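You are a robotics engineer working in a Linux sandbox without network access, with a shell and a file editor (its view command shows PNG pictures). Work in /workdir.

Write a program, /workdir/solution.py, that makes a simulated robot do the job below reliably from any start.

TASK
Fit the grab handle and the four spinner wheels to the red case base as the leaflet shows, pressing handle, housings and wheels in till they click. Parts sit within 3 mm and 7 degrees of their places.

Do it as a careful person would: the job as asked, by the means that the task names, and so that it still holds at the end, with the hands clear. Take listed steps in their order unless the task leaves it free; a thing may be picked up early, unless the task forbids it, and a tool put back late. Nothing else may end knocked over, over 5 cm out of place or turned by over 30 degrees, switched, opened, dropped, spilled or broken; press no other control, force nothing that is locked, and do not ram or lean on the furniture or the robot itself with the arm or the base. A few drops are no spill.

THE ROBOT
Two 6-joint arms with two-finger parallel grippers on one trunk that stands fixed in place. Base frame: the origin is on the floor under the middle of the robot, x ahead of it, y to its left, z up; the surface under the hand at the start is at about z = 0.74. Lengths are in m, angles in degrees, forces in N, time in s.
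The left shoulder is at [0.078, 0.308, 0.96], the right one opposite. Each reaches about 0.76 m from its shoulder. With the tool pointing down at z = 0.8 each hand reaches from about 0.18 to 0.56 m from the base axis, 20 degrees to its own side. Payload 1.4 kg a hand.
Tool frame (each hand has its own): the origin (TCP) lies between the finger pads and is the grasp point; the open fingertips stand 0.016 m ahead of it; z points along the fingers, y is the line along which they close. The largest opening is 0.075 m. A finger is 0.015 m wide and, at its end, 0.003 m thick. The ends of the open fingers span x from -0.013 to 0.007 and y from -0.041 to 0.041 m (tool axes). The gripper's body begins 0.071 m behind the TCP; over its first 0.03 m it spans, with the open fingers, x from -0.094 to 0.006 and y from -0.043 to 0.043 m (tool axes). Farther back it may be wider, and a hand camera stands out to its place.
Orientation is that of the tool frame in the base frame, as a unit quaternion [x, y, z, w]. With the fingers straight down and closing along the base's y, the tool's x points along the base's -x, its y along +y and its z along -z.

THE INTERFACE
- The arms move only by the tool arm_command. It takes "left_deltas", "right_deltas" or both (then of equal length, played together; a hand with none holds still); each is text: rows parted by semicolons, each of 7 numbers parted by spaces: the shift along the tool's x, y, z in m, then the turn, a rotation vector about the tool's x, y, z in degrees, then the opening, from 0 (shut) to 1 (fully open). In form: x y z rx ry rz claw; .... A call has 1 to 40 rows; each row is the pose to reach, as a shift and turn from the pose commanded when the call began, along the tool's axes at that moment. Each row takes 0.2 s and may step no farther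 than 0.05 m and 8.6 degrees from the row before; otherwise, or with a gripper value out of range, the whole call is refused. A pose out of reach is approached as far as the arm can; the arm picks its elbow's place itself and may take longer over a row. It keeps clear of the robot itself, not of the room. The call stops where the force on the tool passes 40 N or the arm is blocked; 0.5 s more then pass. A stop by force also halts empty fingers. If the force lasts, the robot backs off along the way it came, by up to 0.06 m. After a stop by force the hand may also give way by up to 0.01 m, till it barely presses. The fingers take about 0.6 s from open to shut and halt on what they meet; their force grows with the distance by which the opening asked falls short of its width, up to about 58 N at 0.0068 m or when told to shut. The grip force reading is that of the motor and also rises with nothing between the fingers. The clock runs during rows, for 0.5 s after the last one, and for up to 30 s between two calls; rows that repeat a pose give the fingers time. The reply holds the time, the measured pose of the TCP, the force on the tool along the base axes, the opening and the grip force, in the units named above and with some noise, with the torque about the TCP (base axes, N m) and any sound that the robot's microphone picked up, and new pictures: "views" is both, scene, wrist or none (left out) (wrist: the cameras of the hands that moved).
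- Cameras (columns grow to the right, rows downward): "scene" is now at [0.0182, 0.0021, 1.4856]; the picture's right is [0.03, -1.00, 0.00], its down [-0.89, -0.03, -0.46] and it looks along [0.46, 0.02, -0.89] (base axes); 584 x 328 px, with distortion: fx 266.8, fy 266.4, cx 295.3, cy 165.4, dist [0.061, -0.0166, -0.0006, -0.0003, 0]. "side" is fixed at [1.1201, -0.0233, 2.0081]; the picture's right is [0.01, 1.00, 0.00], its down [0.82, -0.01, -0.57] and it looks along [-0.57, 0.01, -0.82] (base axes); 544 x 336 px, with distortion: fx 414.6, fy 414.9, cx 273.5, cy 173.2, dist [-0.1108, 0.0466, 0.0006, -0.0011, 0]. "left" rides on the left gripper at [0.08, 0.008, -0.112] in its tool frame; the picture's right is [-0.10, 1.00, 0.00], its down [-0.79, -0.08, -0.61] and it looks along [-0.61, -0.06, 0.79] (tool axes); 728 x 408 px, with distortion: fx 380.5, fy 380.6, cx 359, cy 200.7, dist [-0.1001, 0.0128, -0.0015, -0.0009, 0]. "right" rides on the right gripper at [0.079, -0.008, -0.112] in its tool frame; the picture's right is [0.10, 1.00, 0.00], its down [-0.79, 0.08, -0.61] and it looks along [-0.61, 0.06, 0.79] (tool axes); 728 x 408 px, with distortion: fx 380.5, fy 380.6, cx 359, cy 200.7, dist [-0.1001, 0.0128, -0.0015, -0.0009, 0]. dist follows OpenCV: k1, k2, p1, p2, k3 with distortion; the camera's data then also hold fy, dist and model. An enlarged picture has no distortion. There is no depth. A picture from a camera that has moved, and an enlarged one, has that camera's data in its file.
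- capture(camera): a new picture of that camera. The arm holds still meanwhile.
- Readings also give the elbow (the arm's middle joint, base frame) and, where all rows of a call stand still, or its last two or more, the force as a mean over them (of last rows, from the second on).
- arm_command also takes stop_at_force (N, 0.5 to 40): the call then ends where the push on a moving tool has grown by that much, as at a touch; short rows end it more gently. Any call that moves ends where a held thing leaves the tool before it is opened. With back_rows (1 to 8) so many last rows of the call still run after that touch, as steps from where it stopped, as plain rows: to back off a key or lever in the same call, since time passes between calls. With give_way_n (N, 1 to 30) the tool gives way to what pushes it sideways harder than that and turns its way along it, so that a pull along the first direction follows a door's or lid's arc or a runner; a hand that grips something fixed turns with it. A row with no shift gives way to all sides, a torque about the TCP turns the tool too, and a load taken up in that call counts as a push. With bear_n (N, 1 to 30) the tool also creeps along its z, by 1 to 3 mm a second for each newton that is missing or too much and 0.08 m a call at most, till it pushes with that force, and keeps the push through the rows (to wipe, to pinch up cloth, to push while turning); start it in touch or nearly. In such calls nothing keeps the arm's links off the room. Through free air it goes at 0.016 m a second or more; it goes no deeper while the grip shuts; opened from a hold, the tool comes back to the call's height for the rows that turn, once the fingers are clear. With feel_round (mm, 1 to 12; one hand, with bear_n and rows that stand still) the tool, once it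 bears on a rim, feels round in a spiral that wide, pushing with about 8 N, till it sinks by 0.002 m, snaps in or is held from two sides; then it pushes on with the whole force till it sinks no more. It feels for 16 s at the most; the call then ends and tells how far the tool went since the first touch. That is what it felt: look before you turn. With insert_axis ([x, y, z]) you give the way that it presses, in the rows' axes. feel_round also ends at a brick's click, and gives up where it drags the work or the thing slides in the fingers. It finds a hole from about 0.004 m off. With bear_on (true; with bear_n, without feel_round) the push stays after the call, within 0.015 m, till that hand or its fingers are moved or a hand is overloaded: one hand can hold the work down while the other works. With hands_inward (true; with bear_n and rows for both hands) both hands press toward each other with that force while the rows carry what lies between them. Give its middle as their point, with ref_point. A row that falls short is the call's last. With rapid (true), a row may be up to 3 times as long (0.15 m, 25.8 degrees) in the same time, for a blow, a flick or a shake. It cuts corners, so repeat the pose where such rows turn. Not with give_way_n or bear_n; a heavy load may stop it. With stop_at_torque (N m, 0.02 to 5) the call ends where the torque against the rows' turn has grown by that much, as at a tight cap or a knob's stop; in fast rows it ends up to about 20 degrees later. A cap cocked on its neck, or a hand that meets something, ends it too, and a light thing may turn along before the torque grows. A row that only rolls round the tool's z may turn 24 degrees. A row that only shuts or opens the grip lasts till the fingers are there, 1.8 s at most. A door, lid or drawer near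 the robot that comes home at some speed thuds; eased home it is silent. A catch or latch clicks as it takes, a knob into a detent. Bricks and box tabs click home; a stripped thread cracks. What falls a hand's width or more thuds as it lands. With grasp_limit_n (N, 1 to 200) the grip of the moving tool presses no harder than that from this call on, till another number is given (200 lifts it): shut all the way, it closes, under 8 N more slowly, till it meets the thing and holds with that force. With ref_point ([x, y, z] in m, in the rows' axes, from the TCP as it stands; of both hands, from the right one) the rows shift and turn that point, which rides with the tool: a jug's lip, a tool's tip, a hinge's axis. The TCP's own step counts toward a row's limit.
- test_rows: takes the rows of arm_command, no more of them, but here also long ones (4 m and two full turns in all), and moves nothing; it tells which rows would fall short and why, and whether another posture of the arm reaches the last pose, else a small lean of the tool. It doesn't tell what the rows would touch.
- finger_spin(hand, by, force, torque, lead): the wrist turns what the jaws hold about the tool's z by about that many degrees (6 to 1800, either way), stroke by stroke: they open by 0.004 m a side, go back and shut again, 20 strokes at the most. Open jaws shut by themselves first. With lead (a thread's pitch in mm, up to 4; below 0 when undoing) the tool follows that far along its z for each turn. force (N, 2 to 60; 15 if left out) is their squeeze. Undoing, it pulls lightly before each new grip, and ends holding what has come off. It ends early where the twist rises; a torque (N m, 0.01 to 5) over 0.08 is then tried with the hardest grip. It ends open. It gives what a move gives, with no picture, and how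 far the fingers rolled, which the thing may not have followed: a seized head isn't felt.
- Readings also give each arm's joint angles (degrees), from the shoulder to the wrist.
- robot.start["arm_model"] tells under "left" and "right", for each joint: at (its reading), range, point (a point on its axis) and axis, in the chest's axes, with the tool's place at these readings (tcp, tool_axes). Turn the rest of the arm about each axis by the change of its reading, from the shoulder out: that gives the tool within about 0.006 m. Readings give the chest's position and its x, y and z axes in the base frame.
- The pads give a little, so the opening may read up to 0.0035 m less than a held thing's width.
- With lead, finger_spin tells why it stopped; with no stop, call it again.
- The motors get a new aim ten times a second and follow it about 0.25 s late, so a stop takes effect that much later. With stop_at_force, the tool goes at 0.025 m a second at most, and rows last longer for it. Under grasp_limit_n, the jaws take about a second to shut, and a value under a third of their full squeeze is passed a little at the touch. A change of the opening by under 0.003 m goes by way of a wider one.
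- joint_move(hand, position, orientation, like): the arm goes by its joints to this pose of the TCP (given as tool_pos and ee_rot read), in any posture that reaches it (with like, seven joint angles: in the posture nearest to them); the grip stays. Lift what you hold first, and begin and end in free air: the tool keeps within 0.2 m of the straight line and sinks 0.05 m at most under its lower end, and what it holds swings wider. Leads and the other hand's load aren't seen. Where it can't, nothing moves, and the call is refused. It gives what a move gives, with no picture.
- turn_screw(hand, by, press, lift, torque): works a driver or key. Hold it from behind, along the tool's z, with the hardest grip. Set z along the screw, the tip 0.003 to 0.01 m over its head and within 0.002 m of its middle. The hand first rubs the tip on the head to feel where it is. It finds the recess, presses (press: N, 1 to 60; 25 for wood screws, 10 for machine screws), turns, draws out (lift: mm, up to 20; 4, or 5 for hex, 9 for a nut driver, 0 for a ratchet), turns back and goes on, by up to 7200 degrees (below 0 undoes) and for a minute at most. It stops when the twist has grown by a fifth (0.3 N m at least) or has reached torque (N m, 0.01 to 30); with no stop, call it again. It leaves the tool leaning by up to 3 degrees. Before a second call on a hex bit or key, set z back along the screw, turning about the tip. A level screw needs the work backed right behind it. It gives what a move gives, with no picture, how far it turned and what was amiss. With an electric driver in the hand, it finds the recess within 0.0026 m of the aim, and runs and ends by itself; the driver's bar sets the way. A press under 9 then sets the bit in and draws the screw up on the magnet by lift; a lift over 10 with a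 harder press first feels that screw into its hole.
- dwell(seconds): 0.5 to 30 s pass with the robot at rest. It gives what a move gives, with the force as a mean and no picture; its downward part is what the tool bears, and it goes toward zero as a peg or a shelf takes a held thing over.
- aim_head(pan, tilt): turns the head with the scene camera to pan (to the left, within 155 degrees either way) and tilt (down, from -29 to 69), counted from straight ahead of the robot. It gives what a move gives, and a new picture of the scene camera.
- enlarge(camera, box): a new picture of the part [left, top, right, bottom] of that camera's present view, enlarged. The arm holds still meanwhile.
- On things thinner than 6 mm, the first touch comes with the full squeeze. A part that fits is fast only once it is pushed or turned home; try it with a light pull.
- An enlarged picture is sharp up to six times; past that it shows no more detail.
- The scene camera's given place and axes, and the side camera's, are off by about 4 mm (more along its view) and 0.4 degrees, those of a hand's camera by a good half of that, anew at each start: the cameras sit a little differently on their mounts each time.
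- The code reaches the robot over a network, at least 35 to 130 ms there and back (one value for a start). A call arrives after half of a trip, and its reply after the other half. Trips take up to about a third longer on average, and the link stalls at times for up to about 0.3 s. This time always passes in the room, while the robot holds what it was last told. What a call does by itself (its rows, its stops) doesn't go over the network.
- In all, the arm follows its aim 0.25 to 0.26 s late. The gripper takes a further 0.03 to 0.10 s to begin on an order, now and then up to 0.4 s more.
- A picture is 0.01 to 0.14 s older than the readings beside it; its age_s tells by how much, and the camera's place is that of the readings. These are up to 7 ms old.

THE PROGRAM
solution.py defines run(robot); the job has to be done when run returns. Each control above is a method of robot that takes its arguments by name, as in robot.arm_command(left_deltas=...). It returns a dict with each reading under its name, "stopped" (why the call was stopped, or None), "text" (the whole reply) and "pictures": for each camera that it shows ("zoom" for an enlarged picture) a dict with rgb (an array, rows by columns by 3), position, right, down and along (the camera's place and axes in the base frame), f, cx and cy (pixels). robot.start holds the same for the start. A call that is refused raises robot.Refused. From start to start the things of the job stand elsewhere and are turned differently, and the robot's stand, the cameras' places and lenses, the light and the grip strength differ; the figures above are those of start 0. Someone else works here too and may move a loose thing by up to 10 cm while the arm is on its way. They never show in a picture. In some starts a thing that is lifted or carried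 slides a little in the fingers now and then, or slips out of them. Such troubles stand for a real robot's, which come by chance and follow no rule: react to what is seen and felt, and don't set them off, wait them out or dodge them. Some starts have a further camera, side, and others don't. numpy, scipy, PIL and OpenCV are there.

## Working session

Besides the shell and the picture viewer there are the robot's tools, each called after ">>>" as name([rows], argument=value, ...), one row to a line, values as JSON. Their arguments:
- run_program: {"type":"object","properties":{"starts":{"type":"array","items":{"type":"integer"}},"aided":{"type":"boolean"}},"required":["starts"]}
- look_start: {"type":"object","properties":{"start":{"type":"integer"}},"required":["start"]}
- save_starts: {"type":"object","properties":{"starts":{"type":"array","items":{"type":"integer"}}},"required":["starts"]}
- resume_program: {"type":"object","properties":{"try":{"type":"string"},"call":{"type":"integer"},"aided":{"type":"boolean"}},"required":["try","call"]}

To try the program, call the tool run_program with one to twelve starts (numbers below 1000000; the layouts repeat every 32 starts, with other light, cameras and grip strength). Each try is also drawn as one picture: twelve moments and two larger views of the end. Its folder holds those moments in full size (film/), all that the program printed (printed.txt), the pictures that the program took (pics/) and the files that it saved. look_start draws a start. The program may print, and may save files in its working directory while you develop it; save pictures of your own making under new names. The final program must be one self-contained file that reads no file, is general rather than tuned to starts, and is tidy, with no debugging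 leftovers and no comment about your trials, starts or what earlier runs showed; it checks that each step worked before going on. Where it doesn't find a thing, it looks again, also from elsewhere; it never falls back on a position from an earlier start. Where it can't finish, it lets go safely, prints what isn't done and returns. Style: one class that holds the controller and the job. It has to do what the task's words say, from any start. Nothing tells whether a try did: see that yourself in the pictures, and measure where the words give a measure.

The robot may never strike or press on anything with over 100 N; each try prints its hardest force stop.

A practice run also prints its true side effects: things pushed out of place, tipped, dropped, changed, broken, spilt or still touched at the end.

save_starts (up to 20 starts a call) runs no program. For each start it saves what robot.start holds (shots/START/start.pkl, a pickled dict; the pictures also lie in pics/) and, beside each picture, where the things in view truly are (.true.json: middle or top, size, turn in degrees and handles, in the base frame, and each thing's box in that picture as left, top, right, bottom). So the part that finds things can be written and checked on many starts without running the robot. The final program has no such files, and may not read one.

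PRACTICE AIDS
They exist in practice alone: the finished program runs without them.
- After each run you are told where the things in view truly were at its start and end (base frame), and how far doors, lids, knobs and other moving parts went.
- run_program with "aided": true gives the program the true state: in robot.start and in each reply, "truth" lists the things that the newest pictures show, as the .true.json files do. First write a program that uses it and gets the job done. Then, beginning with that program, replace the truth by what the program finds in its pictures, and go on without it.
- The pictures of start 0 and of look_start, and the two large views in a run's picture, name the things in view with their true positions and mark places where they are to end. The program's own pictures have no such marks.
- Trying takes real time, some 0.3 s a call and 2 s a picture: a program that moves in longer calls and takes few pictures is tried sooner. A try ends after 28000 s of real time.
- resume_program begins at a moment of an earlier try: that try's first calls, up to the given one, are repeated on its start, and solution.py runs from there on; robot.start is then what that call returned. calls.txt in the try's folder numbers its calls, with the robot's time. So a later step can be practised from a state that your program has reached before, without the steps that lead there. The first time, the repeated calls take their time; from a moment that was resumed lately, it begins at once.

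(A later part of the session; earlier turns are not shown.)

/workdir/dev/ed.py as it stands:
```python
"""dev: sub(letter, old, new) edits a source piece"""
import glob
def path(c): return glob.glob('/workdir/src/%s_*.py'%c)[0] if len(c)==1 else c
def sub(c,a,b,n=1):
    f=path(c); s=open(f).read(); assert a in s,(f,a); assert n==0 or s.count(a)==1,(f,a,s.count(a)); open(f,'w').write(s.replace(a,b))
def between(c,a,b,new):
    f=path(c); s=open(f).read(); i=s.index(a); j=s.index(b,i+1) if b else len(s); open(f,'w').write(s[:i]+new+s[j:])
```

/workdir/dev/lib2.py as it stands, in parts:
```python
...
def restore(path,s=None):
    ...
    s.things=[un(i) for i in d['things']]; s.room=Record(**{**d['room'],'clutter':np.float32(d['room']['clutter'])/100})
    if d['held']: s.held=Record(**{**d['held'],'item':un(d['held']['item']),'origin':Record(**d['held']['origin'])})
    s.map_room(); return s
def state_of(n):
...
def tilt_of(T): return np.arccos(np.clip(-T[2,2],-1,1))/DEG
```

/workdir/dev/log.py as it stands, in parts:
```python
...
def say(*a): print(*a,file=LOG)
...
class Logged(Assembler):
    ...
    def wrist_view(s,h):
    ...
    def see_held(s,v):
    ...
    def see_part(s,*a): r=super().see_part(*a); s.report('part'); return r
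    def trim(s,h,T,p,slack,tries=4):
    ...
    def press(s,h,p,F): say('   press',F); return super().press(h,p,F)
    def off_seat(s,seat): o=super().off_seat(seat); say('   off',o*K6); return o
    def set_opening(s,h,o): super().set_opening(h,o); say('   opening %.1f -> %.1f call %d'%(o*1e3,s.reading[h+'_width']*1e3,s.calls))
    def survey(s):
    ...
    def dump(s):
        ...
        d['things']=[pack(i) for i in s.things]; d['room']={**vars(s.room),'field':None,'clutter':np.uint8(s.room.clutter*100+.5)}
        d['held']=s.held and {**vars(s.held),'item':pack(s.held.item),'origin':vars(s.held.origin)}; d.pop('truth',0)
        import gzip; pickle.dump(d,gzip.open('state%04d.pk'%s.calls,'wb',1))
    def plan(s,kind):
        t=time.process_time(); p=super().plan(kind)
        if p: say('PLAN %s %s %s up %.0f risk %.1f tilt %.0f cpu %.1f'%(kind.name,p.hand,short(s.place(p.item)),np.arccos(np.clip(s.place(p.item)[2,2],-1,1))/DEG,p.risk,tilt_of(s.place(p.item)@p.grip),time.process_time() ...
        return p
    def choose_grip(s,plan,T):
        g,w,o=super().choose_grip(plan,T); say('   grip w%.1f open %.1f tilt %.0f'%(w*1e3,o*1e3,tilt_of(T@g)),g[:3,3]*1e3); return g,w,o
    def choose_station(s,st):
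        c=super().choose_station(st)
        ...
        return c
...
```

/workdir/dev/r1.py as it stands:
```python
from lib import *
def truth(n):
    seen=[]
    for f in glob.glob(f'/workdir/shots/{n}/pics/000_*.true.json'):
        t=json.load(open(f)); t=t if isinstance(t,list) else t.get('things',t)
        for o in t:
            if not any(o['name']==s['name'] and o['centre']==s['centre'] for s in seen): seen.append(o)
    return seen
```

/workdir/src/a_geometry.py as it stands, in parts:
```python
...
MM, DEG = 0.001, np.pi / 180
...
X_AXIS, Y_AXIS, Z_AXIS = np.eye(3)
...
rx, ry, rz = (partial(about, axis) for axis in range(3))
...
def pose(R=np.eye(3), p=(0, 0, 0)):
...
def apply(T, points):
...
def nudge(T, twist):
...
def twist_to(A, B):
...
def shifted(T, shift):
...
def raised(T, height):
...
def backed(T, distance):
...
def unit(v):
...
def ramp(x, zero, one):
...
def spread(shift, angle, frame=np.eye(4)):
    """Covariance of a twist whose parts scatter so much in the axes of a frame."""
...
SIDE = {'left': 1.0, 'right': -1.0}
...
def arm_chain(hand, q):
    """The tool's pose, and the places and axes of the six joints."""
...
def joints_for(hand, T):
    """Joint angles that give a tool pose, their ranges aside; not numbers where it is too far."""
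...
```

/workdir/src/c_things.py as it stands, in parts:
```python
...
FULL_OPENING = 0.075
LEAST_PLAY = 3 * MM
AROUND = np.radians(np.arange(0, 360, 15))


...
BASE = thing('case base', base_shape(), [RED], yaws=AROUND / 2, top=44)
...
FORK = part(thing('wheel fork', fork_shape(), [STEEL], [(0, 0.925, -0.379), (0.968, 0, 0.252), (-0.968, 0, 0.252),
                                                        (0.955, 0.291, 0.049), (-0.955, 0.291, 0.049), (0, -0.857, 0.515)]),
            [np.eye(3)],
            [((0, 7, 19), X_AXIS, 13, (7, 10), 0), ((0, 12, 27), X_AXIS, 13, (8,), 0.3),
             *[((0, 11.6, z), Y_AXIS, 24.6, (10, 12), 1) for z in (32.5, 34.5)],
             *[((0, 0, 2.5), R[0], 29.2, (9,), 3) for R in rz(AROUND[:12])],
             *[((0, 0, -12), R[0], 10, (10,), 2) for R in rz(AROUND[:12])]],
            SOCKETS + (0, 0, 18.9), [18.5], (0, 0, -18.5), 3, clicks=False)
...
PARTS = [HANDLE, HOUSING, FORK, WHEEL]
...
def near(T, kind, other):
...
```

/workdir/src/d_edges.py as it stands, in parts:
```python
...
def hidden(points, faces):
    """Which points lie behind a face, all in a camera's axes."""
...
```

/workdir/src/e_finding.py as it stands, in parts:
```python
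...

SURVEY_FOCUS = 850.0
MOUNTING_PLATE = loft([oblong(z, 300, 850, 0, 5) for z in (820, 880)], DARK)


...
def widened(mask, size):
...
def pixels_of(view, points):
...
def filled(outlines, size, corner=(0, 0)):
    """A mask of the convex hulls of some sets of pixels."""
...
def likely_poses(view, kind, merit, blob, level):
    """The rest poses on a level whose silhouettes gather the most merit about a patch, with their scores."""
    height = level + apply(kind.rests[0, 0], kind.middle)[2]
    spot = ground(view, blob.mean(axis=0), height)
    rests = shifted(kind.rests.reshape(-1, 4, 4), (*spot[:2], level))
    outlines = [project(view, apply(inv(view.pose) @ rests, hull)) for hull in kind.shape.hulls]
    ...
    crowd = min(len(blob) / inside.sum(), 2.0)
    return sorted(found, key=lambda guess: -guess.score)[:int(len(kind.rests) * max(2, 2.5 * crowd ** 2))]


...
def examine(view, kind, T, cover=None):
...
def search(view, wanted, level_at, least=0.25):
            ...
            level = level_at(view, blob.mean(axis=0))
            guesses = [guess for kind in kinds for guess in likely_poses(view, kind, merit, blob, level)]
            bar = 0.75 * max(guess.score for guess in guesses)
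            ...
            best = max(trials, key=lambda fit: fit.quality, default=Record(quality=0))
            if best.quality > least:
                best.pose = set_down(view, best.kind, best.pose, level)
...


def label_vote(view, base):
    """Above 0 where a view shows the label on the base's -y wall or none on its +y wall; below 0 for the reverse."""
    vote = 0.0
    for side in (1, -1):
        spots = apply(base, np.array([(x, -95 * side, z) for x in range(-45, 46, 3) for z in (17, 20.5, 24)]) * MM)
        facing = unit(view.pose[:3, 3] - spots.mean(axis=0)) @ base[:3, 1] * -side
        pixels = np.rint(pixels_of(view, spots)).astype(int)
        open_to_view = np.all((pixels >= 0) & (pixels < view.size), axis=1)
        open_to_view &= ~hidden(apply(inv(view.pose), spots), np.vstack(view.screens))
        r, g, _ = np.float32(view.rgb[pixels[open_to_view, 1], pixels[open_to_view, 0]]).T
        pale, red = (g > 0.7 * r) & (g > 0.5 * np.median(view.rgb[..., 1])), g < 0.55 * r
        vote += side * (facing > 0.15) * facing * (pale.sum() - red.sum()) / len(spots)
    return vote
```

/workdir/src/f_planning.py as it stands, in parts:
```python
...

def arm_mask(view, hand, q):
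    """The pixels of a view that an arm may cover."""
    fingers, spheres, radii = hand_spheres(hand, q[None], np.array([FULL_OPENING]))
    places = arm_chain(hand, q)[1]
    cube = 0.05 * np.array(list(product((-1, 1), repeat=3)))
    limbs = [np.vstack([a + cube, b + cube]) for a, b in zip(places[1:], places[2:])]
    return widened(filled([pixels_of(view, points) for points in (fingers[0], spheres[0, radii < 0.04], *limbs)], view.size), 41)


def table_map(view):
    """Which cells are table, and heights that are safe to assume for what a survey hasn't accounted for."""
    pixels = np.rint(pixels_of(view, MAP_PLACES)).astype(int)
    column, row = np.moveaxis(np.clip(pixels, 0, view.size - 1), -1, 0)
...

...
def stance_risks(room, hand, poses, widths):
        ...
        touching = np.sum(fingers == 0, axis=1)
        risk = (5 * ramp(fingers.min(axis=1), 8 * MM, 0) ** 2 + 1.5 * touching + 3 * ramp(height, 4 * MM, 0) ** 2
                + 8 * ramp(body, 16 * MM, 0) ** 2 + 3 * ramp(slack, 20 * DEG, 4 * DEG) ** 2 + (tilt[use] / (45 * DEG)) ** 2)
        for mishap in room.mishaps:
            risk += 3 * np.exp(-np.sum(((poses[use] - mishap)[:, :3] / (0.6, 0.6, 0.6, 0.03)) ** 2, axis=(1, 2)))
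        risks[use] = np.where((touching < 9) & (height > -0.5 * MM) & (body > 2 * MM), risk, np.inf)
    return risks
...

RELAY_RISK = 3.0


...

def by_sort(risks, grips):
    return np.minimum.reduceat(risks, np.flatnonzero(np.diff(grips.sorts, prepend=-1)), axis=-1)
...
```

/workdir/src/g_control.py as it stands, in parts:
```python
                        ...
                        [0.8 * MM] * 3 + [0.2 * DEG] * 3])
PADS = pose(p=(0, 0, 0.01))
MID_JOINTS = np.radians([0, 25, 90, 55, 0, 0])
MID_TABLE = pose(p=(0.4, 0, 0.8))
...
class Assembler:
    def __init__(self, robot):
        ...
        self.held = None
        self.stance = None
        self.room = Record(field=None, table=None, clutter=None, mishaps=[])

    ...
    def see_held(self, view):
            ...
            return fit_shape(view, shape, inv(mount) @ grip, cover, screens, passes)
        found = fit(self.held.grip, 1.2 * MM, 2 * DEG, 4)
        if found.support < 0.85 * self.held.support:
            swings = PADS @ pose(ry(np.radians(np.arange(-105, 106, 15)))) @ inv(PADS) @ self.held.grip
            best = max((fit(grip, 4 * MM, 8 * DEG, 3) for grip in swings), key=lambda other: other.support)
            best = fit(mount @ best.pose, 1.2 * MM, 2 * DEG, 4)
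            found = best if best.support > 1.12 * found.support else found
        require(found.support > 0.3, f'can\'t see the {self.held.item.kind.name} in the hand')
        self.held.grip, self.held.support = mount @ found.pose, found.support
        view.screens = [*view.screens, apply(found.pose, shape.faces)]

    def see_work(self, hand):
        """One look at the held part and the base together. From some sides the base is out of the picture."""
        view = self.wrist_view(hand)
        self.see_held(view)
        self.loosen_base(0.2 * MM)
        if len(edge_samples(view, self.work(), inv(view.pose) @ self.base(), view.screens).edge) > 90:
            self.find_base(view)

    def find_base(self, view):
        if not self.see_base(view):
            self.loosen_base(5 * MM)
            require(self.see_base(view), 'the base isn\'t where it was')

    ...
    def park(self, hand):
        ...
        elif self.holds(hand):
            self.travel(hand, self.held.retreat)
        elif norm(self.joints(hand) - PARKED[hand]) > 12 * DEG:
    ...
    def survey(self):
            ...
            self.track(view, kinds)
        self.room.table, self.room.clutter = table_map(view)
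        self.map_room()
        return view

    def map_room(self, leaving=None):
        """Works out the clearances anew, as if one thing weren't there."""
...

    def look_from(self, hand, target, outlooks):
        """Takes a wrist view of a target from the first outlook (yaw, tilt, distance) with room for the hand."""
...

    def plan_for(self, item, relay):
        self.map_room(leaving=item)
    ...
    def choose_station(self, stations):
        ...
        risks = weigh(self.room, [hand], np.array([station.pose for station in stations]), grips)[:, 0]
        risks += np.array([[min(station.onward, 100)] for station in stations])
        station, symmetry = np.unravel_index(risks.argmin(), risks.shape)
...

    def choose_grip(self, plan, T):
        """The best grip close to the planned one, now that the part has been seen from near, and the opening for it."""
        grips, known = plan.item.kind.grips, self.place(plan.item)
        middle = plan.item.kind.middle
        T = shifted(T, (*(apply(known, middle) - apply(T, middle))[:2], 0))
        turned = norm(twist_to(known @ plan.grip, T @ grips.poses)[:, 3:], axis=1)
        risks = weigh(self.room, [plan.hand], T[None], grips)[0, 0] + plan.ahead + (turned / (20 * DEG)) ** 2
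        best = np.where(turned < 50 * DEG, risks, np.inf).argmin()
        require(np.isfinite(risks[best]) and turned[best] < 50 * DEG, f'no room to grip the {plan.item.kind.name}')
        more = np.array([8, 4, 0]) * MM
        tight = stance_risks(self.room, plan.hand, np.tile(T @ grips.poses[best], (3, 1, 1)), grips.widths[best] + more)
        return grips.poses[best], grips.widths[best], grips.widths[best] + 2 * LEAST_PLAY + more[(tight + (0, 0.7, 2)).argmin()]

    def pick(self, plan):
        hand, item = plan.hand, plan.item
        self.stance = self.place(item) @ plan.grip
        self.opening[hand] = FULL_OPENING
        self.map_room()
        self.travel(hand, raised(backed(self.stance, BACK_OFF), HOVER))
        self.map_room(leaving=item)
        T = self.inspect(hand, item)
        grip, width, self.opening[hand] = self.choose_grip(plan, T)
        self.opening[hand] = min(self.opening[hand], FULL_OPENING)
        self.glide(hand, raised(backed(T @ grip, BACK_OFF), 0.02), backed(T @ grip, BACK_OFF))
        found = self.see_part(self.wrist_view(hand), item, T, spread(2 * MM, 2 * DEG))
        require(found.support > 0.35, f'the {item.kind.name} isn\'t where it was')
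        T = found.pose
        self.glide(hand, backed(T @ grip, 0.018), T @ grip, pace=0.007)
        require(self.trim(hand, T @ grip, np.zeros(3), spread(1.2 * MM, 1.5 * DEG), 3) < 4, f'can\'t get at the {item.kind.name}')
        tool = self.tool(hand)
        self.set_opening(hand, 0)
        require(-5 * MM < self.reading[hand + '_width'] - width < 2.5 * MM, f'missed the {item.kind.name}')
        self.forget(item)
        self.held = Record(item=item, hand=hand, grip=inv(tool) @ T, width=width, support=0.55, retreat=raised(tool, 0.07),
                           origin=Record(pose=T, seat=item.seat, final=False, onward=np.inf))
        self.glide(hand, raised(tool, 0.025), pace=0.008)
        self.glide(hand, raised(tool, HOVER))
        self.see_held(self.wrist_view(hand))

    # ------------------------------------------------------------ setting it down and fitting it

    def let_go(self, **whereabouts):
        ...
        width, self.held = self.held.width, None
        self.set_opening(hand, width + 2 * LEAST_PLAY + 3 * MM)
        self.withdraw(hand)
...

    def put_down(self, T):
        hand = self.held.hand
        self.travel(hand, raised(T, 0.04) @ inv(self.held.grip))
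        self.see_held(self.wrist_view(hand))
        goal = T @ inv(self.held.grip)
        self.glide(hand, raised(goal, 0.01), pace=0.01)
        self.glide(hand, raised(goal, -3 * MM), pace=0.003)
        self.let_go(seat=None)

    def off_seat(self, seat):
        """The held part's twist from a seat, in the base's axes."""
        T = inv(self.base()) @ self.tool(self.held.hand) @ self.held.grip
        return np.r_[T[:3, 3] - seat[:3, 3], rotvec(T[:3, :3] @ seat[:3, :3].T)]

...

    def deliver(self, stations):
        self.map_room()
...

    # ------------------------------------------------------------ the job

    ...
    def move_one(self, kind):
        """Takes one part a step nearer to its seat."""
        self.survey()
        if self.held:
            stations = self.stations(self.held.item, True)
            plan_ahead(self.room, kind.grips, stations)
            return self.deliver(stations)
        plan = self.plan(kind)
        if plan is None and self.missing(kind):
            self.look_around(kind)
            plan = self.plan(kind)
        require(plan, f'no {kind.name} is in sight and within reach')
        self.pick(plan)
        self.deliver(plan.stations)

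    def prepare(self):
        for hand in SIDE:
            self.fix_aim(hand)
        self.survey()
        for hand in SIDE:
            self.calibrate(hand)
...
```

View /tmp/o.png

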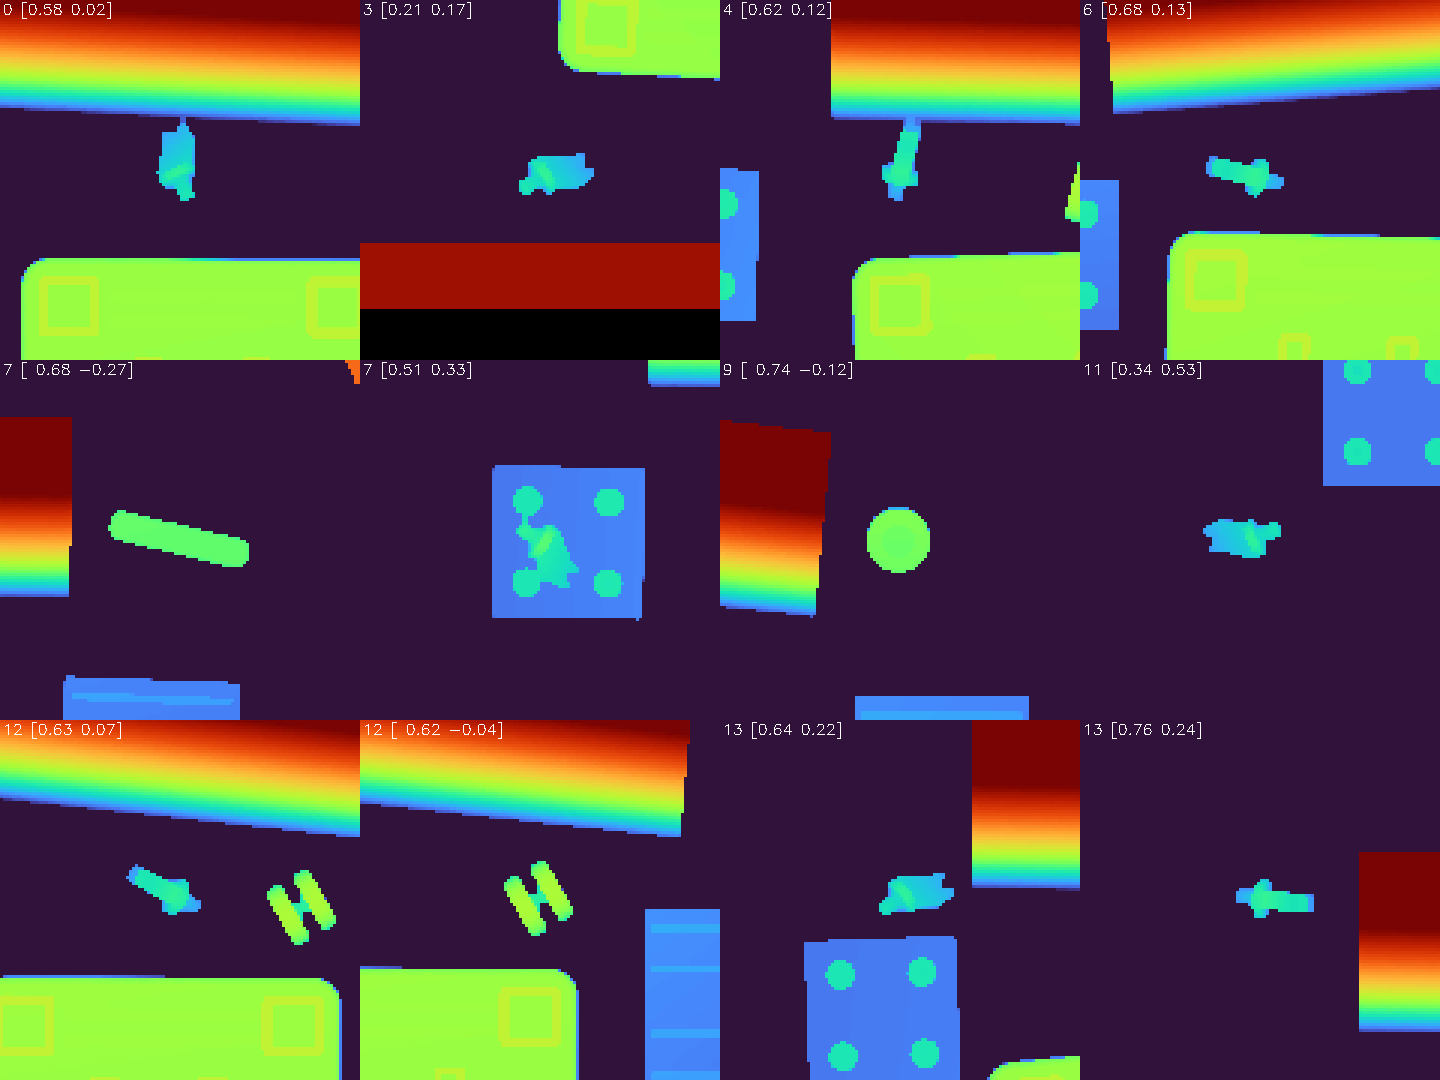

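```bash
cd /workdir; PYTHONPATH=dev python3 - <<'E'
from ed import *
between('e','def label_vote(view, base):',None,'''def label_vote(view, base):
    """Above 0 where a view shows the label on the base's -y wall or none on its +y wall; below 0 for the reverse."""
    vote, (x, z) = 0.0, np.array(list(product(range(-110, 111, 4), (17, 20.5, 24)))).T
    for side in (1, -1):
        spots = apply(base, np.c_[x, np.full(len(x), -95 * side), z] * MM)
        facing = unit(view.pose[:3, 3] - spots.mean(axis=0)) @ base[:3, 1] * -side
        pixels = np.rint(pixels_of(view, spots)).astype(int)
        shown = np.all((pixels >= 0) & (pixels < view.size), axis=1) & ~hidden(apply(inv(view.pose), spots), view.screens[0])
        label, wall = (view.rgb[pixels[use, 1], pixels[use, 0], 1] for use in (shown & (np.abs(x) < 50), shown & (np.abs(x) > 62)))
        if facing > 0.15 and min(len(label), len(wall)) > 20:
            contrast = np.percentile(label, 70) / max(np.percentile(wall, 70), 1)
            vote += side * facing * np.mean(shown) * (2 * ramp(contrast, 1.1, 1.6) - 1)
    return vote
''')
between('e','            guesses = [guess for kind in kinds','            if best.quality > least:','''            guesses = sorted((guess for kind in kinds for guess in likely_poses(view, kind, merit, blob, level)),
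                             key=lambda guess: (guess.spare, -guess.score))
            best, bar = Record(quality=0), 0.75 * max(guess.score for guess in guesses)
            for guess in guesses:
                if guess.score >= bar and not (guess.spare and best.quality > SURE):
                    best = max(best, examine(view, guess.kind, guess.pose), key=lambda fit: fit.quality)
''')
sub('e','''    return sorted(found, key=lambda guess: -guess.score)[:int(len(kind.rests) * max(2, 2.5 * crowd ** 2))]''',
'''    count = int(len(kind.rests) * max(2, 2.5 * crowd ** 2))
    found.sort(key=lambda guess: -guess.score)
    return [Record(**vars(guess), spare=rank >= count) for rank, guess in enumerate(found[:count + 10])]''')
sub('e','with their scores."""','with their scores.\n\n    The spare ones are only worth trying if none of the others is sure.\n    """')
sub('e','SURVEY_FOCUS = 850.0\n','SURVEY_FOCUS = 850.0\nSURE = 0.36\n')

between('f','def arm_mask(','def table_map(','''def arm_mask(view, hand, q):
    """The pixels of a view that an arm may cover."""
    fingers, spheres, radii = hand_spheres(hand, q[None], np.array([FULL_OPENING]))
    T, places, _ = arm_chain(hand, q)
    body = spheres[0, radii < 0.04]
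    ahead = apply(inv(T), body)[:, 0] > 0.009
    cube = 0.04 * np.array(list(product((-1, 1), repeat=3)))
    limbs = [np.vstack([a + cube, b + cube]) for a, b in zip(places[1:], places[2:])]
    return widened(filled([pixels_of(view, points) for points in (fingers[0], body[ahead], body[~ahead], *limbs)], view.size), 25)


''')
sub('f','''3 * ramp(height, 4 * MM, 0) ** 2
                + 8 * ramp(body, 16 * MM, 0) ** 2 + 3 * ramp(slack, 20 * DEG, 4 * DEG) ** 2 + (tilt[use] / (45 * DEG)) ** 2)''',
'''8 * ramp(height, 4 * MM, -4 * MM) ** 2
                + 8 * ramp(body, 16 * MM, 0) ** 2 + 3 * ramp(slack, 20 * DEG, 4 * DEG) ** 2
                + (tilt[use] / (45 * DEG)) ** 2 + 3 * ramp(tilt[use], 55 * DEG, 80 * DEG))''')
sub('f','(height > -0.5 * MM)','(height > -4 * MM)')
sub('f','''def by_sort(''','''def askew(poses, widths, skew):
    """Tool poses turned about the upright through their pads, and the widths to open for.

    Fingers that shut from there turn the part on the table, till they hold it as the grip was meant to.
    """
    pads = (poses @ PADS)[..., :3, 3]
    poses = pose(rz(skew), pads) @ pose(p=-pads) @ poses
    wider = (widths + 22 * MM * np.abs(np.sin(skew))) / np.cos(skew)
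    return poses, np.minimum(wider, FULL_OPENING - 2 * LEAST_PLAY)


def by_sort(''')
sub('f','RELAY_RISK = 3.0\n','RELAY_RISK, FAIR_RISK = 3.0, 6.0\nSKEWS = np.radians([20, -20, 35, -35, 50, -50, 62, -62])\n')
sub('g',"PADS = pose(p=(0, 0, 0.01))\n","")
sub('c',"LEAST_PLAY = 3 * MM\n","LEAST_PLAY = 3 * MM\nPADS = pose(p=(0, 0, 0.009))\n")
sub('c',"*[((0, 0, -12), R[0], 10, (10,), 2) for R in rz(AROUND[:12])]],","*[((0, 0, -12), R[0], 10, (10, 12), 2) for R in rz(AROUND[:12])]],")
sub('c',"*[((0, 0, 2.5), R[0], 29.2, (9,), 3) for R in rz(AROUND[:12])],","*[((0, 0, 2.5), R[0], 29.2, (9, 11.5), 3) for R in rz(AROUND[:12])],")
sub('c',"[((0, 7, 19), X_AXIS, 13, (7, 10), 0), ((0, 12, 27), X_AXIS, 13, (8,), 0.3),","[((0, 7, 19), X_AXIS, 13, (7, 10), 0), ((0, 12, 27), X_AXIS, 13, (8,), 1),")

between('g','    def plan_for(self, item, relay):','    def choose_station(','''    def ways_in(self, item, hands, skew):
        """The risk of taking up a part, for each hand and grip."""
        grips, T = item.kind.grips, self.place(item)
        poses, widths = askew(T @ grips.poses, grips.widths, skew)
        risks = np.array([stance_risks(self.map_room(leaving=item), hand, poses, grips.widths) for hand in hands])
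        if skew and np.isfinite(risks).any():
            risks = np.maximum(risks, [stance_risks(self.map_room(), hand, poses, widths) for hand in hands])
            risks += 3 + abs(skew) / (12 * DEG) + 2 * grips.risks
        return risks

    def plan_for(self, item, stations, ahead):
        """The best way to take up a part, given the risk to come for each hand and grip."""
        best = Record(risk=np.inf)
        for skew in [0, *SKEWS * (item.seat is None)]:
            way_in = self.ways_in(item, SIDE, skew)
            hand, grip = np.unravel_index(np.argmin(way_in + ahead), ahead.shape)
            if way_in[hand, grip] + ahead[hand, grip] < best.risk:
                best = Record(item=item, hand=list(SIDE)[hand], grip=item.kind.grips.poses[grip], skew=skew, stations=stations,
                              ahead=ahead[hand], way_in=way_in[hand, grip], risk=way_in[hand, grip] + ahead[hand, grip])
            if item.seat is not None or np.isfinite(best.risk) and best.way_in < FAIR_RISK:
                break
        return best

    def plan(self, kind):
        """The least risky way to take up a part of a kind that isn't fitted yet, or None."""
        items = [item for item in self.things if item.kind is kind and not item.done]
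        best = Record(risk=np.inf)
        for relay in (False, True):
            for item in sorted(items, key=lambda item: item.seat is None):
                if best.risk > FAIR_RISK * (1 + relay):
                    self.map_room(leaving=item)
                    stations = self.stations(item, relay)
                    plan = self.plan_for(item, stations, kind.grips.risks + plan_ahead(self.room, kind.grips, stations))
                    best = min(best, plan, key=lambda plan: plan.risk)
        return best if np.isfinite(best.risk) else None

    def plan_rescue(self):
        """A way to fetch a part that the fitted parts would later hem in, or None."""
        for item in self.things:
            if item.kind not in PARTS or item.seat is not None or not near(self.base(), BASE, item.pose):
                continue
            earlier = PARTS[:PARTS.index(item.kind) + 1]
            later = [(other.kind, self.place(other)) for other in self.things if other.kind not in earlier]
            later += [(kind, self.base() @ seat) for kind in earlier for seat in kind.seats]
            grips, room = item.kind.grips, self.room_with(later)
            then = np.min(weigh(room, SIDE, item.pose[None], grips) + grips.risks)
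            if then > FAIR_RISK:
                room = self.room_with(later + [(other.kind, self.place(other)) for other in self.things])
                stations = table_stations(item.kind, free_spots(room.field, room.table))
                for station in stations:
                    station.onward = station.toll - RELAY_RISK
                arrivals = weigh(room, SIDE, np.array([station.pose for station in stations]), grips)
                for station, risks in zip(stations, arrivals):
                    station.onward += np.min(risks + grips.risks)
                ahead = np.min(arrivals + np.array([station.onward for station in stations])[:, None, None], axis=0)
                plan = self.plan_for(item, stations, grips.risks + ahead)
                if np.isfinite(plan.risk) and plan.way_in + 3 < then:
                    return plan

''')
between('g','    def map_room(self, leaving=None):','    def look_from(','''    def room_with(self, things):
        return Record(**{**vars(self.room), 'field': distance_field(relief(self.room.clutter, things))})

    def map_room(self, leaving=None):
        """Works out the clearances for the things as they stand, or as if one of them weren't there."""
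        things = [(item.kind, self.place(item)) for item in self.things if item is not leaving]
        key = b''.join(T.tobytes() for _, T in things)
        if key not in self.maps:
            self.maps = dict([*self.maps.items()][-1:]) | {key: self.room_with(things).field}
        self.room.field = self.maps[key]
        return self.room

''')
sub('g',"        self.room = Record(field=None","        self.maps = {}\n        self.room = Record(field=None")
sub('g',"        self.room.table, self.room.clutter = table_map(view)\n","        self.room.table, self.room.clutter = table_map(view)\n        self.maps = {}\n")
between('g','    def choose_grip(self, plan, T):','    # ------------------------------------------------------------ setting it down','''    def choose_grip(self, plan, T):
        """The best grip close to the planned one, now that the part has been seen from near, and the opening for it."""
        item, grips = plan.item, plan.item.kind.grips
        turned = norm(twist_to(self.place(item) @ plan.grip, T @ grips.poses)[:, 3:], axis=1)
        item.pose = shifted(T, (*(apply(item.pose, item.kind.middle) - apply(T, item.kind.middle))[:2], 0))
        item.pose = raised(item.pose, (apply(self.stance_from, item.kind.points)[:, 2].min() - apply(item.pose, item.kind.points)[:, 2].min()))
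        risks = self.ways_in(item, [plan.hand], plan.skew)[0] + plan.ahead + (turned / (20 * DEG)) ** 2
        risks[turned > 50 * DEG] = np.inf
        best = risks.argmin()
        require(np.isfinite(risks[best]), f'no room to grip the {item.kind.name}')
        stance, width = askew(self.place(item) @ grips.poses[best], grips.widths[best], plan.skew)
        widths = np.minimum(width + np.array([8, 4, 0]) * MM, FULL_OPENING - 2 * LEAST_PLAY)
        tight = stance_risks(self.room, plan.hand, np.tile(stance, (3, 1, 1)), widths)
        return grips.poses[best], grips.widths[best], widths[np.argmin(tight + (0, 0.7, 2))] + 2 * LEAST_PLAY

    def pick(self, plan):
        hand, item = plan.hand, plan.item
        self.stance = askew(self.place(item) @ plan.grip, 0, plan.skew)[0]
        self.opening[hand] = FULL_OPENING
        self.map_room()
        self.travel(hand, raised(backed(self.stance, BACK_OFF), HOVER))
        T = self.inspect(hand, item)
        grip, width, self.opening[hand] = self.choose_grip(plan, T)
        back = backed(askew(T @ grip, 0, plan.skew)[0], BACK_OFF)
        self.glide(hand, raised(back, 0.02), back)
        found = self.see_part(self.wrist_view(hand), item, T, spread(2 * MM, 2 * DEG))
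        require(found.support > 0.35, f'the {item.kind.name} isn\\'t where it was')
        goal = askew(found.pose @ grip, 0, plan.skew)[0]
        self.glide(hand, backed(goal, 0.018), goal, pace=0.007)
        require(self.trim(hand, goal, np.zeros(3), spread(1.5 * MM, 2 * DEG), 2) < 4, f'can\\'t get at the {item.kind.name}')
        tool = self.tool(hand)
        self.set_opening(hand, 0)
        reading = self.reading[hand + '_width']
        require(reading > 4 * MM if plan.skew else -6 * MM < reading - width < 2.5 * MM, f'missed the {item.kind.name}')
        self.forget(item)
        self.held = Record(item=item, hand=hand, grip=inv(grip) @ nudge(np.eye(4), np.zeros(6)) if plan.skew else inv(tool) @ found.pose,
                           width=max(width, reading), support=0.55, origin=tool)
        self.glide(hand, raised(tool, 0.025), pace=0.008)
        self.glide(hand, raised(tool, HOVER))
        self.see_held(self.wrist_view(hand))

''')
sub('g',"inv(grip) @ nudge(np.eye(4), np.zeros(6)) if","inv(grip) if")
sub('g','''        item.pose = shifted(T, (*(apply(item.pose, item.kind.middle) - apply(T, item.kind.middle))[:2], 0))
        item.pose = raised(item.pose, (apply(self.stance_from, item.kind.points)[:, 2].min() - apply(item.pose, item.kind.points)[:, 2].min()))
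''','''        was, now = apply(item.pose, item.kind.points), apply(T, item.kind.points)
        item.pose = shifted(T, (*(was - now).mean(axis=0)[:2], was[:, 2].min() - now[:, 2].min()))
''')
between('g','        found = fit(self.held.grip, 1.2 * MM, 2 * DEG, 4)','    def see_work(','''        found = fit(self.held.grip, 1.2 * MM, 2 * DEG, 4)
        for turns in (ry(np.radians(np.arange(-105, 106, 15))), rz(np.radians(np.arange(-48, 49, 8)))):
            if found.support < 0.85 * max(self.held.support, 0.45):
                grips = PADS @ pose(turns) @ inv(PADS) @ self.held.grip
                best = max((fit(grip, 4 * MM, 8 * DEG, 3) for grip in grips), key=lambda other: other.support)
                best = fit(mount @ best.pose, 1.2 * MM, 2 * DEG, 4)
                found = best if best.support > 1.12 * found.support else found
        self.held.support = found.support * (found.support > 0.33)
        if self.held.support:
            self.held.grip = mount @ found.pose
            view.screens = [*view.screens, apply(found.pose, shape.faces)]

    def see_steady(self, hand):
        """A view in which the held part sits much as it did before."""
        view, before = self.wrist_view(hand), self.held.grip
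        self.see_held(view)
        slid = twist_to(before, self.held.grip)
        require(self.held.support, f'can\\'t make out the {self.held.item.kind.name} in the hand')
        require(norm(slid[:3]) < 7 * MM and norm(slid[3:]) < 10 * DEG, f'the {self.held.item.kind.name} slid in the fingers')
        return view

''')
sub('g','''        view = self.wrist_view(hand)
        self.see_held(view)
        self.loosen_base(0.2 * MM)''','''        view = self.see_steady(hand)
        self.loosen_base(0.2 * MM)''')
sub('g',"self.travel(hand, self.held.retreat)","self.travel(hand, pose(ry(np.pi), (0.34, 0.36 * SIDE[hand], 0.89)))")
between('g','    def put_down(self, T):','    def off_seat(','''    def put_down(self, T):
        """Sets the held part on the table, or lets it go just above where the fingers would touch first."""
        hand = self.held.hand
        self.travel(hand, raised(T, 0.04) @ inv(self.held.grip))
        if self.held.support:
            self.see_steady(hand)
        goal = T @ inv(self.held.grip)
        height = hand_room(self.room.field, hand, joints_for(hand, goal)[None], np.array([self.held.width]))[1][0]
        self.glide(hand, raised(goal, 0.01), pace=0.01)
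        self.glide(hand, raised(goal, -min(height + 1.5 * MM, 3 * MM)), pace=0.003)
        self.let_go(seat=None)

''')
between('g','    def deliver(self, stations):','    # ------------------------------------------------------------ the job','''    def resting_places(self):
        """Stations on the table for the held part, lying as it did when it was taken up."""
        kind, T = self.held.item.kind, self.held.origin @ self.held.grip
        rest = pose(T[:3, :3], (*-(T[:3, :3] @ kind.middle)[:2], -(kind.points @ T[2, :3]).min()))
        return [Record(pose=pose(rz(yaw), spot) @ rest, seat=None, final=False, onward=50)
                for yaw in AROUND for spot in free_spots(self.room.field, self.room.table)]

    def deliver(self, stations):
        """Takes the held part to the best station; to the table if it can't be made out in the hand."""
        self.map_room()
        choice = self.held.support and self.choose_station(stations) or self.choose_station(self.resting_places())
        require(choice, f'no place to put the {self.held.item.kind.name}')
        station, symmetry = choice
        self.stance = station.pose @ symmetry @ inv(self.held.grip)
        if station.seat is None:
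            self.put_down(station.pose @ symmetry)
        else:
            self.insert(station.seat @ symmetry, station.final)

''')
sub('g',"risks += np.array([[min(station.onward, 100)] for station in stations])","risks += np.array([[station.onward] for station in stations])")
sub('g',"self.set_opening(hand, width + 2 * LEAST_PLAY + 3 * MM)","self.set_opening(hand, width + 2 * LEAST_PLAY + 1 * MM)")
between('g','        if self.held:\n            stations = self.stations','    def prepare(','''        if self.held:
            item = self.held.item
            self.see_held(self.wrist_view(self.held.hand))
            stations = self.stations(item, True)
            plan_ahead(self.room, item.kind.grips, stations)
            return self.deliver([station for station in stations if station.seat is None or item.kind is kind])
        plan = self.rescues and self.plan_rescue()
        self.rescues = self.rescues - 1 if plan else 0
        plan = plan or self.plan(kind)
        if plan is None and self.missing(kind):
            self.look_around(kind)
            plan = self.plan(kind)
        require(plan, f'no {kind.name} is in sight and within reach')
        self.pick(plan)
        self.deliver(plan.stations)

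''')
sub('g',"        self.stance = None\n        self.room","        self.stance = None\n        self.room") if 0 else None
sub('g',"        self.maps = {}\n        self.room = Record(","        self.rescues = 8\n        self.maps = {}\n        self.room = Record(")
sub('g',"""            if self.held:
                self.put_down(self.held.origin.pose)""","""            if self.held:
                self.held.support = 0
                self.deliver([])""")
sub('g',"""        self.survey()
        for hand in SIDE:
            self.calibrate(hand)""","""        self.label = label_vote(self.survey(), self.base_origin)
        for hand in SIDE:
            self.calibrate(hand)""")
sub('dev/log.py',"d['held']=s.held and {**vars(s.held),'item':pack(s.held.item),'origin':vars(s.held.origin)}; d.pop('truth',0)","d['held']=s.held and {**vars(s.held),'item':pack(s.held.item)}; d.pop('truth',0); d['maps']={}")
sub('dev/log.py',"""        if p: say('PLAN %s %s""","""        return s.tell(p,t,'PLAN')
    def plan_rescue(s): t=time.process_time(); return s.tell(super().plan_rescue(),t,'PLAN RESCUE')
    def tell(s,p,t,tag):
        if p: kind=p.item.kind; say(tag,'skew %.0f'%(p.skew/DEG),'%s %s""")
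sub('dev/lib2.py',",'origin':Record(**d['held']['origin'])}","}"); sub('dev/lib2.py',"    s.map_room(); return s","    s.maps={}; s.rescues=d.get('rescues',8); s.map_room(); return s")
E
cat > dev/p2.py <<'E'
"""dev: p2.py layouts... plays the planner through the whole job from a dumped survey"""
from lib2 import *
def sim(path,tag):
    s=restore(path); log=[]; t0=time.time(); worst=0
    for kind in PARTS:
        for it in range(18):
            if s.left_to_fit(kind)<=s.missing(kind): break
            p=s.rescues and s.plan_rescue(); s.rescues=s.rescues-1 if p else 0; resc=bool(p); p=p or s.plan(kind)
            if p is None:
                log.append('STUCK %s %s'%(kind.name,[(np.round(o.pose[:2,3],2).tolist(),int(np.arccos(o.pose[2,2])/DEG)) for o in s.things if o.kind is kind and not o.done])); worst=99
                break
            k=p.item.kind; T=s.place(p.item); g,w,o=s.choose_grip(p,T); f=p.way_in
            s.forget(p.item); s.map_room(); s.held=Record(item=p.item,hand=p.hand,grip=inv(g),width=w); st,sym=s.choose_station(p.stations); s.held=None
            c=stance_risks(s.room,p.hand,(st.pose@sym@g)[None],np.array([w]))[0]; worst=max(worst,f,c)
            if k is FORK or max(f,c)>5 or not st.final:
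                log.append('%s%s%s%s w%d%s %.0f/%.0f t%.0f/%.0f%s'%('RESC%s '%T[:2,3].round(2) if resc else '',k.name.split()[1][:2],'F' if k is FORK and T[2,2]<0 else '',p.hand[0],w*1e3,' sk%.0f'%(p.skew/DEG) if p.skew else '',f,c,tilt_of(T@g),tilt_of(st.pose@sym@g),'' if st.final else '>tab' if st.seat is None else '>hou'))
            vars(p.item).update(pose=st.pose,seat=st.seat,done=st.final); s.things.append(p.item)
    print(tag,'worst %.1f'%worst,'%.0fs'%(time.time()-t0),'; '.join(log),flush=True); return s
if __name__=='__main__':
    for n in map(int,sys.argv[1:]): sim(state_of(n),n)
E
cat > dev/both.sh <<'E'
#!/bin/bash
export OMP_NUM_THREADS=1 OPENBLAS_NUM_THREADS=1; cd /workdir
python3 $1 $2 > /tmp/a.txt 2>&1 & python3 $1 $3 > /tmp/b.txt 2>&1; wait; cat /tmp/a.txt /tmp/b.txt
E
chmod +x dev/both.sh; dev/both.sh dev/p2.py "0 3 4 6 7 9" "11 12 13 14 15"
```

```text
0 worst 4.8 24s fol w13 1/1 t21/45>hou; fol w13 0/0 t15/15; fol w13 4/2 t8/60; fol w13 0/0 t20/22>tab; fol w13 0/1 t23/45; foFl w10 0/0 t23/21>tab; foFr w24 5/2 t45/60
3 worst 5.7 14s har w22 6/1 t1/0; fol w13 1/0 t36/30>hou; fol w13 0/0 t15/15; fol w13 2/1 t23/45; fol w13 0/2 t9/60>hou; fol w13 0/0 t0/0; foFl w24 5/1 t16/15>tab; foFr w24 4/2 t45/60
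4 worst 8.2 22s RESC[ 0.6  -0.04] whr w12 1/0 t39/0>tab; RESC[0.62 0.12] fol w29 2/1 t43/40>tab; fol w13 1/0 t39/30>hou; fol w13 0/0 t30/30; fol w13 0/1 t23/45; fol w13 5/0 t37/30; fol w29 0/0 t16/26>tab; for w13 0/1 t23/45; whr w38 0/8 t0/60
6 worst 42.0 25s RESC[0.68 0.13] fol w29 sk20 42/5 t29/29>tab; fol w13 0/1 t23/45; fol w13 0/1 t23/45; fol w13 0/1 t25/45>hou; for w13 1/1 t45/45; foFl w10 3/4 t61/37>tab; fol w13 0/1 t23/45; whr w50 1/1 t47/45>tab
7 worst 17.0 31s RESC[0.24 0.13] fol w29 6/0 t6/7>tab; har w22 sk-35 17/1 t45/45; fol w13 1/1 t33/45>hou; fol w13 0/0 t15/15; for w13 0/2 t8/60>hou; for w13 0/0 t15/15; foFl w10 1/0 t28/29>tab; foFr w24 4/3 t45/60; foFl w10 3/0 t29/30>tab; foFl w24 1/6 t30/75
9 worst 99.0 21s fol w13 0/1 t20/45; fol w13 1/0 t36/30; fol w13 2/3 t8/60>hou; for w13 1/1 t45/45; foFl w10 1/1 t46/47>tab; foFl w24 1/5 t30/75>hou; for w13 1/1 t45/45; STUCK twin wheel [([0.74, -0.12], 92)]
11 worst 8.3 27s hol w54 8/1 t15/15; for w13 5/1 t24/45>hou; for w13 1/0 t15/15; fol w13 2/5 t6/75>hou; fol w13 0/0 t0/0; fol w29 1/0 t13/16>tab; fol w13 0/1 t23/45>hou; fol w13 0/0 t0/0; foFl w10 0/0 t1/0>tab; foFl w24 4/2 t45/60>hou; fol w24 0/0 t0/0
12 worst 5.2 28s RESC[ 0.62 -0.04] whr w38 1/0 t41/0>tab; RESC[0.63 0.07] fol w29 3/2 t28/28>tab; fol w13 1/0 t39/30>hou; fol w13 0/0 t30/30; for w13 0/1 t23/45; fol w13 0/5 t8/75; foFl w10 0/2 t21/21>tab; foFl w24 4/2 t45/60; whr w12 2/0 t41/0>tab
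13 worst 7.0 38s foFl w24 3/3 t44/60; fol w29 0/0 t18/15>tab; fol w13 0/3 t23/45; foFl w10 0/0 t31/32>tab; foFr w24 4/2 t45/60; fol w29 7/7 t44/43>tab; fol w13 1/0 t38/30; whr w50 7/1 t46/47
14 worst 3.5 23s fol w13 0/2 t24/45; fol w10 0/0 t20/22>tab; fol w13 0/1 t23/45; foFl w24 3/2 t43/60>hou; for w13 0/0 t15/15; foFl w10 3/4 t61/37>tab; fol w13 0/1 t23/45
15 worst 5.8 12s hol w54 6/3 t14/15; fol w13 1/1 t22/45>hou; for w13 0/0 t30/30; fol w13 0/3 t5/60>hou; fol w24 0/0 t15/15; fol w13 1/1 t39/37>tab; for w13 0/1 t23/45>hou; for w13 0/0 t0/0
```

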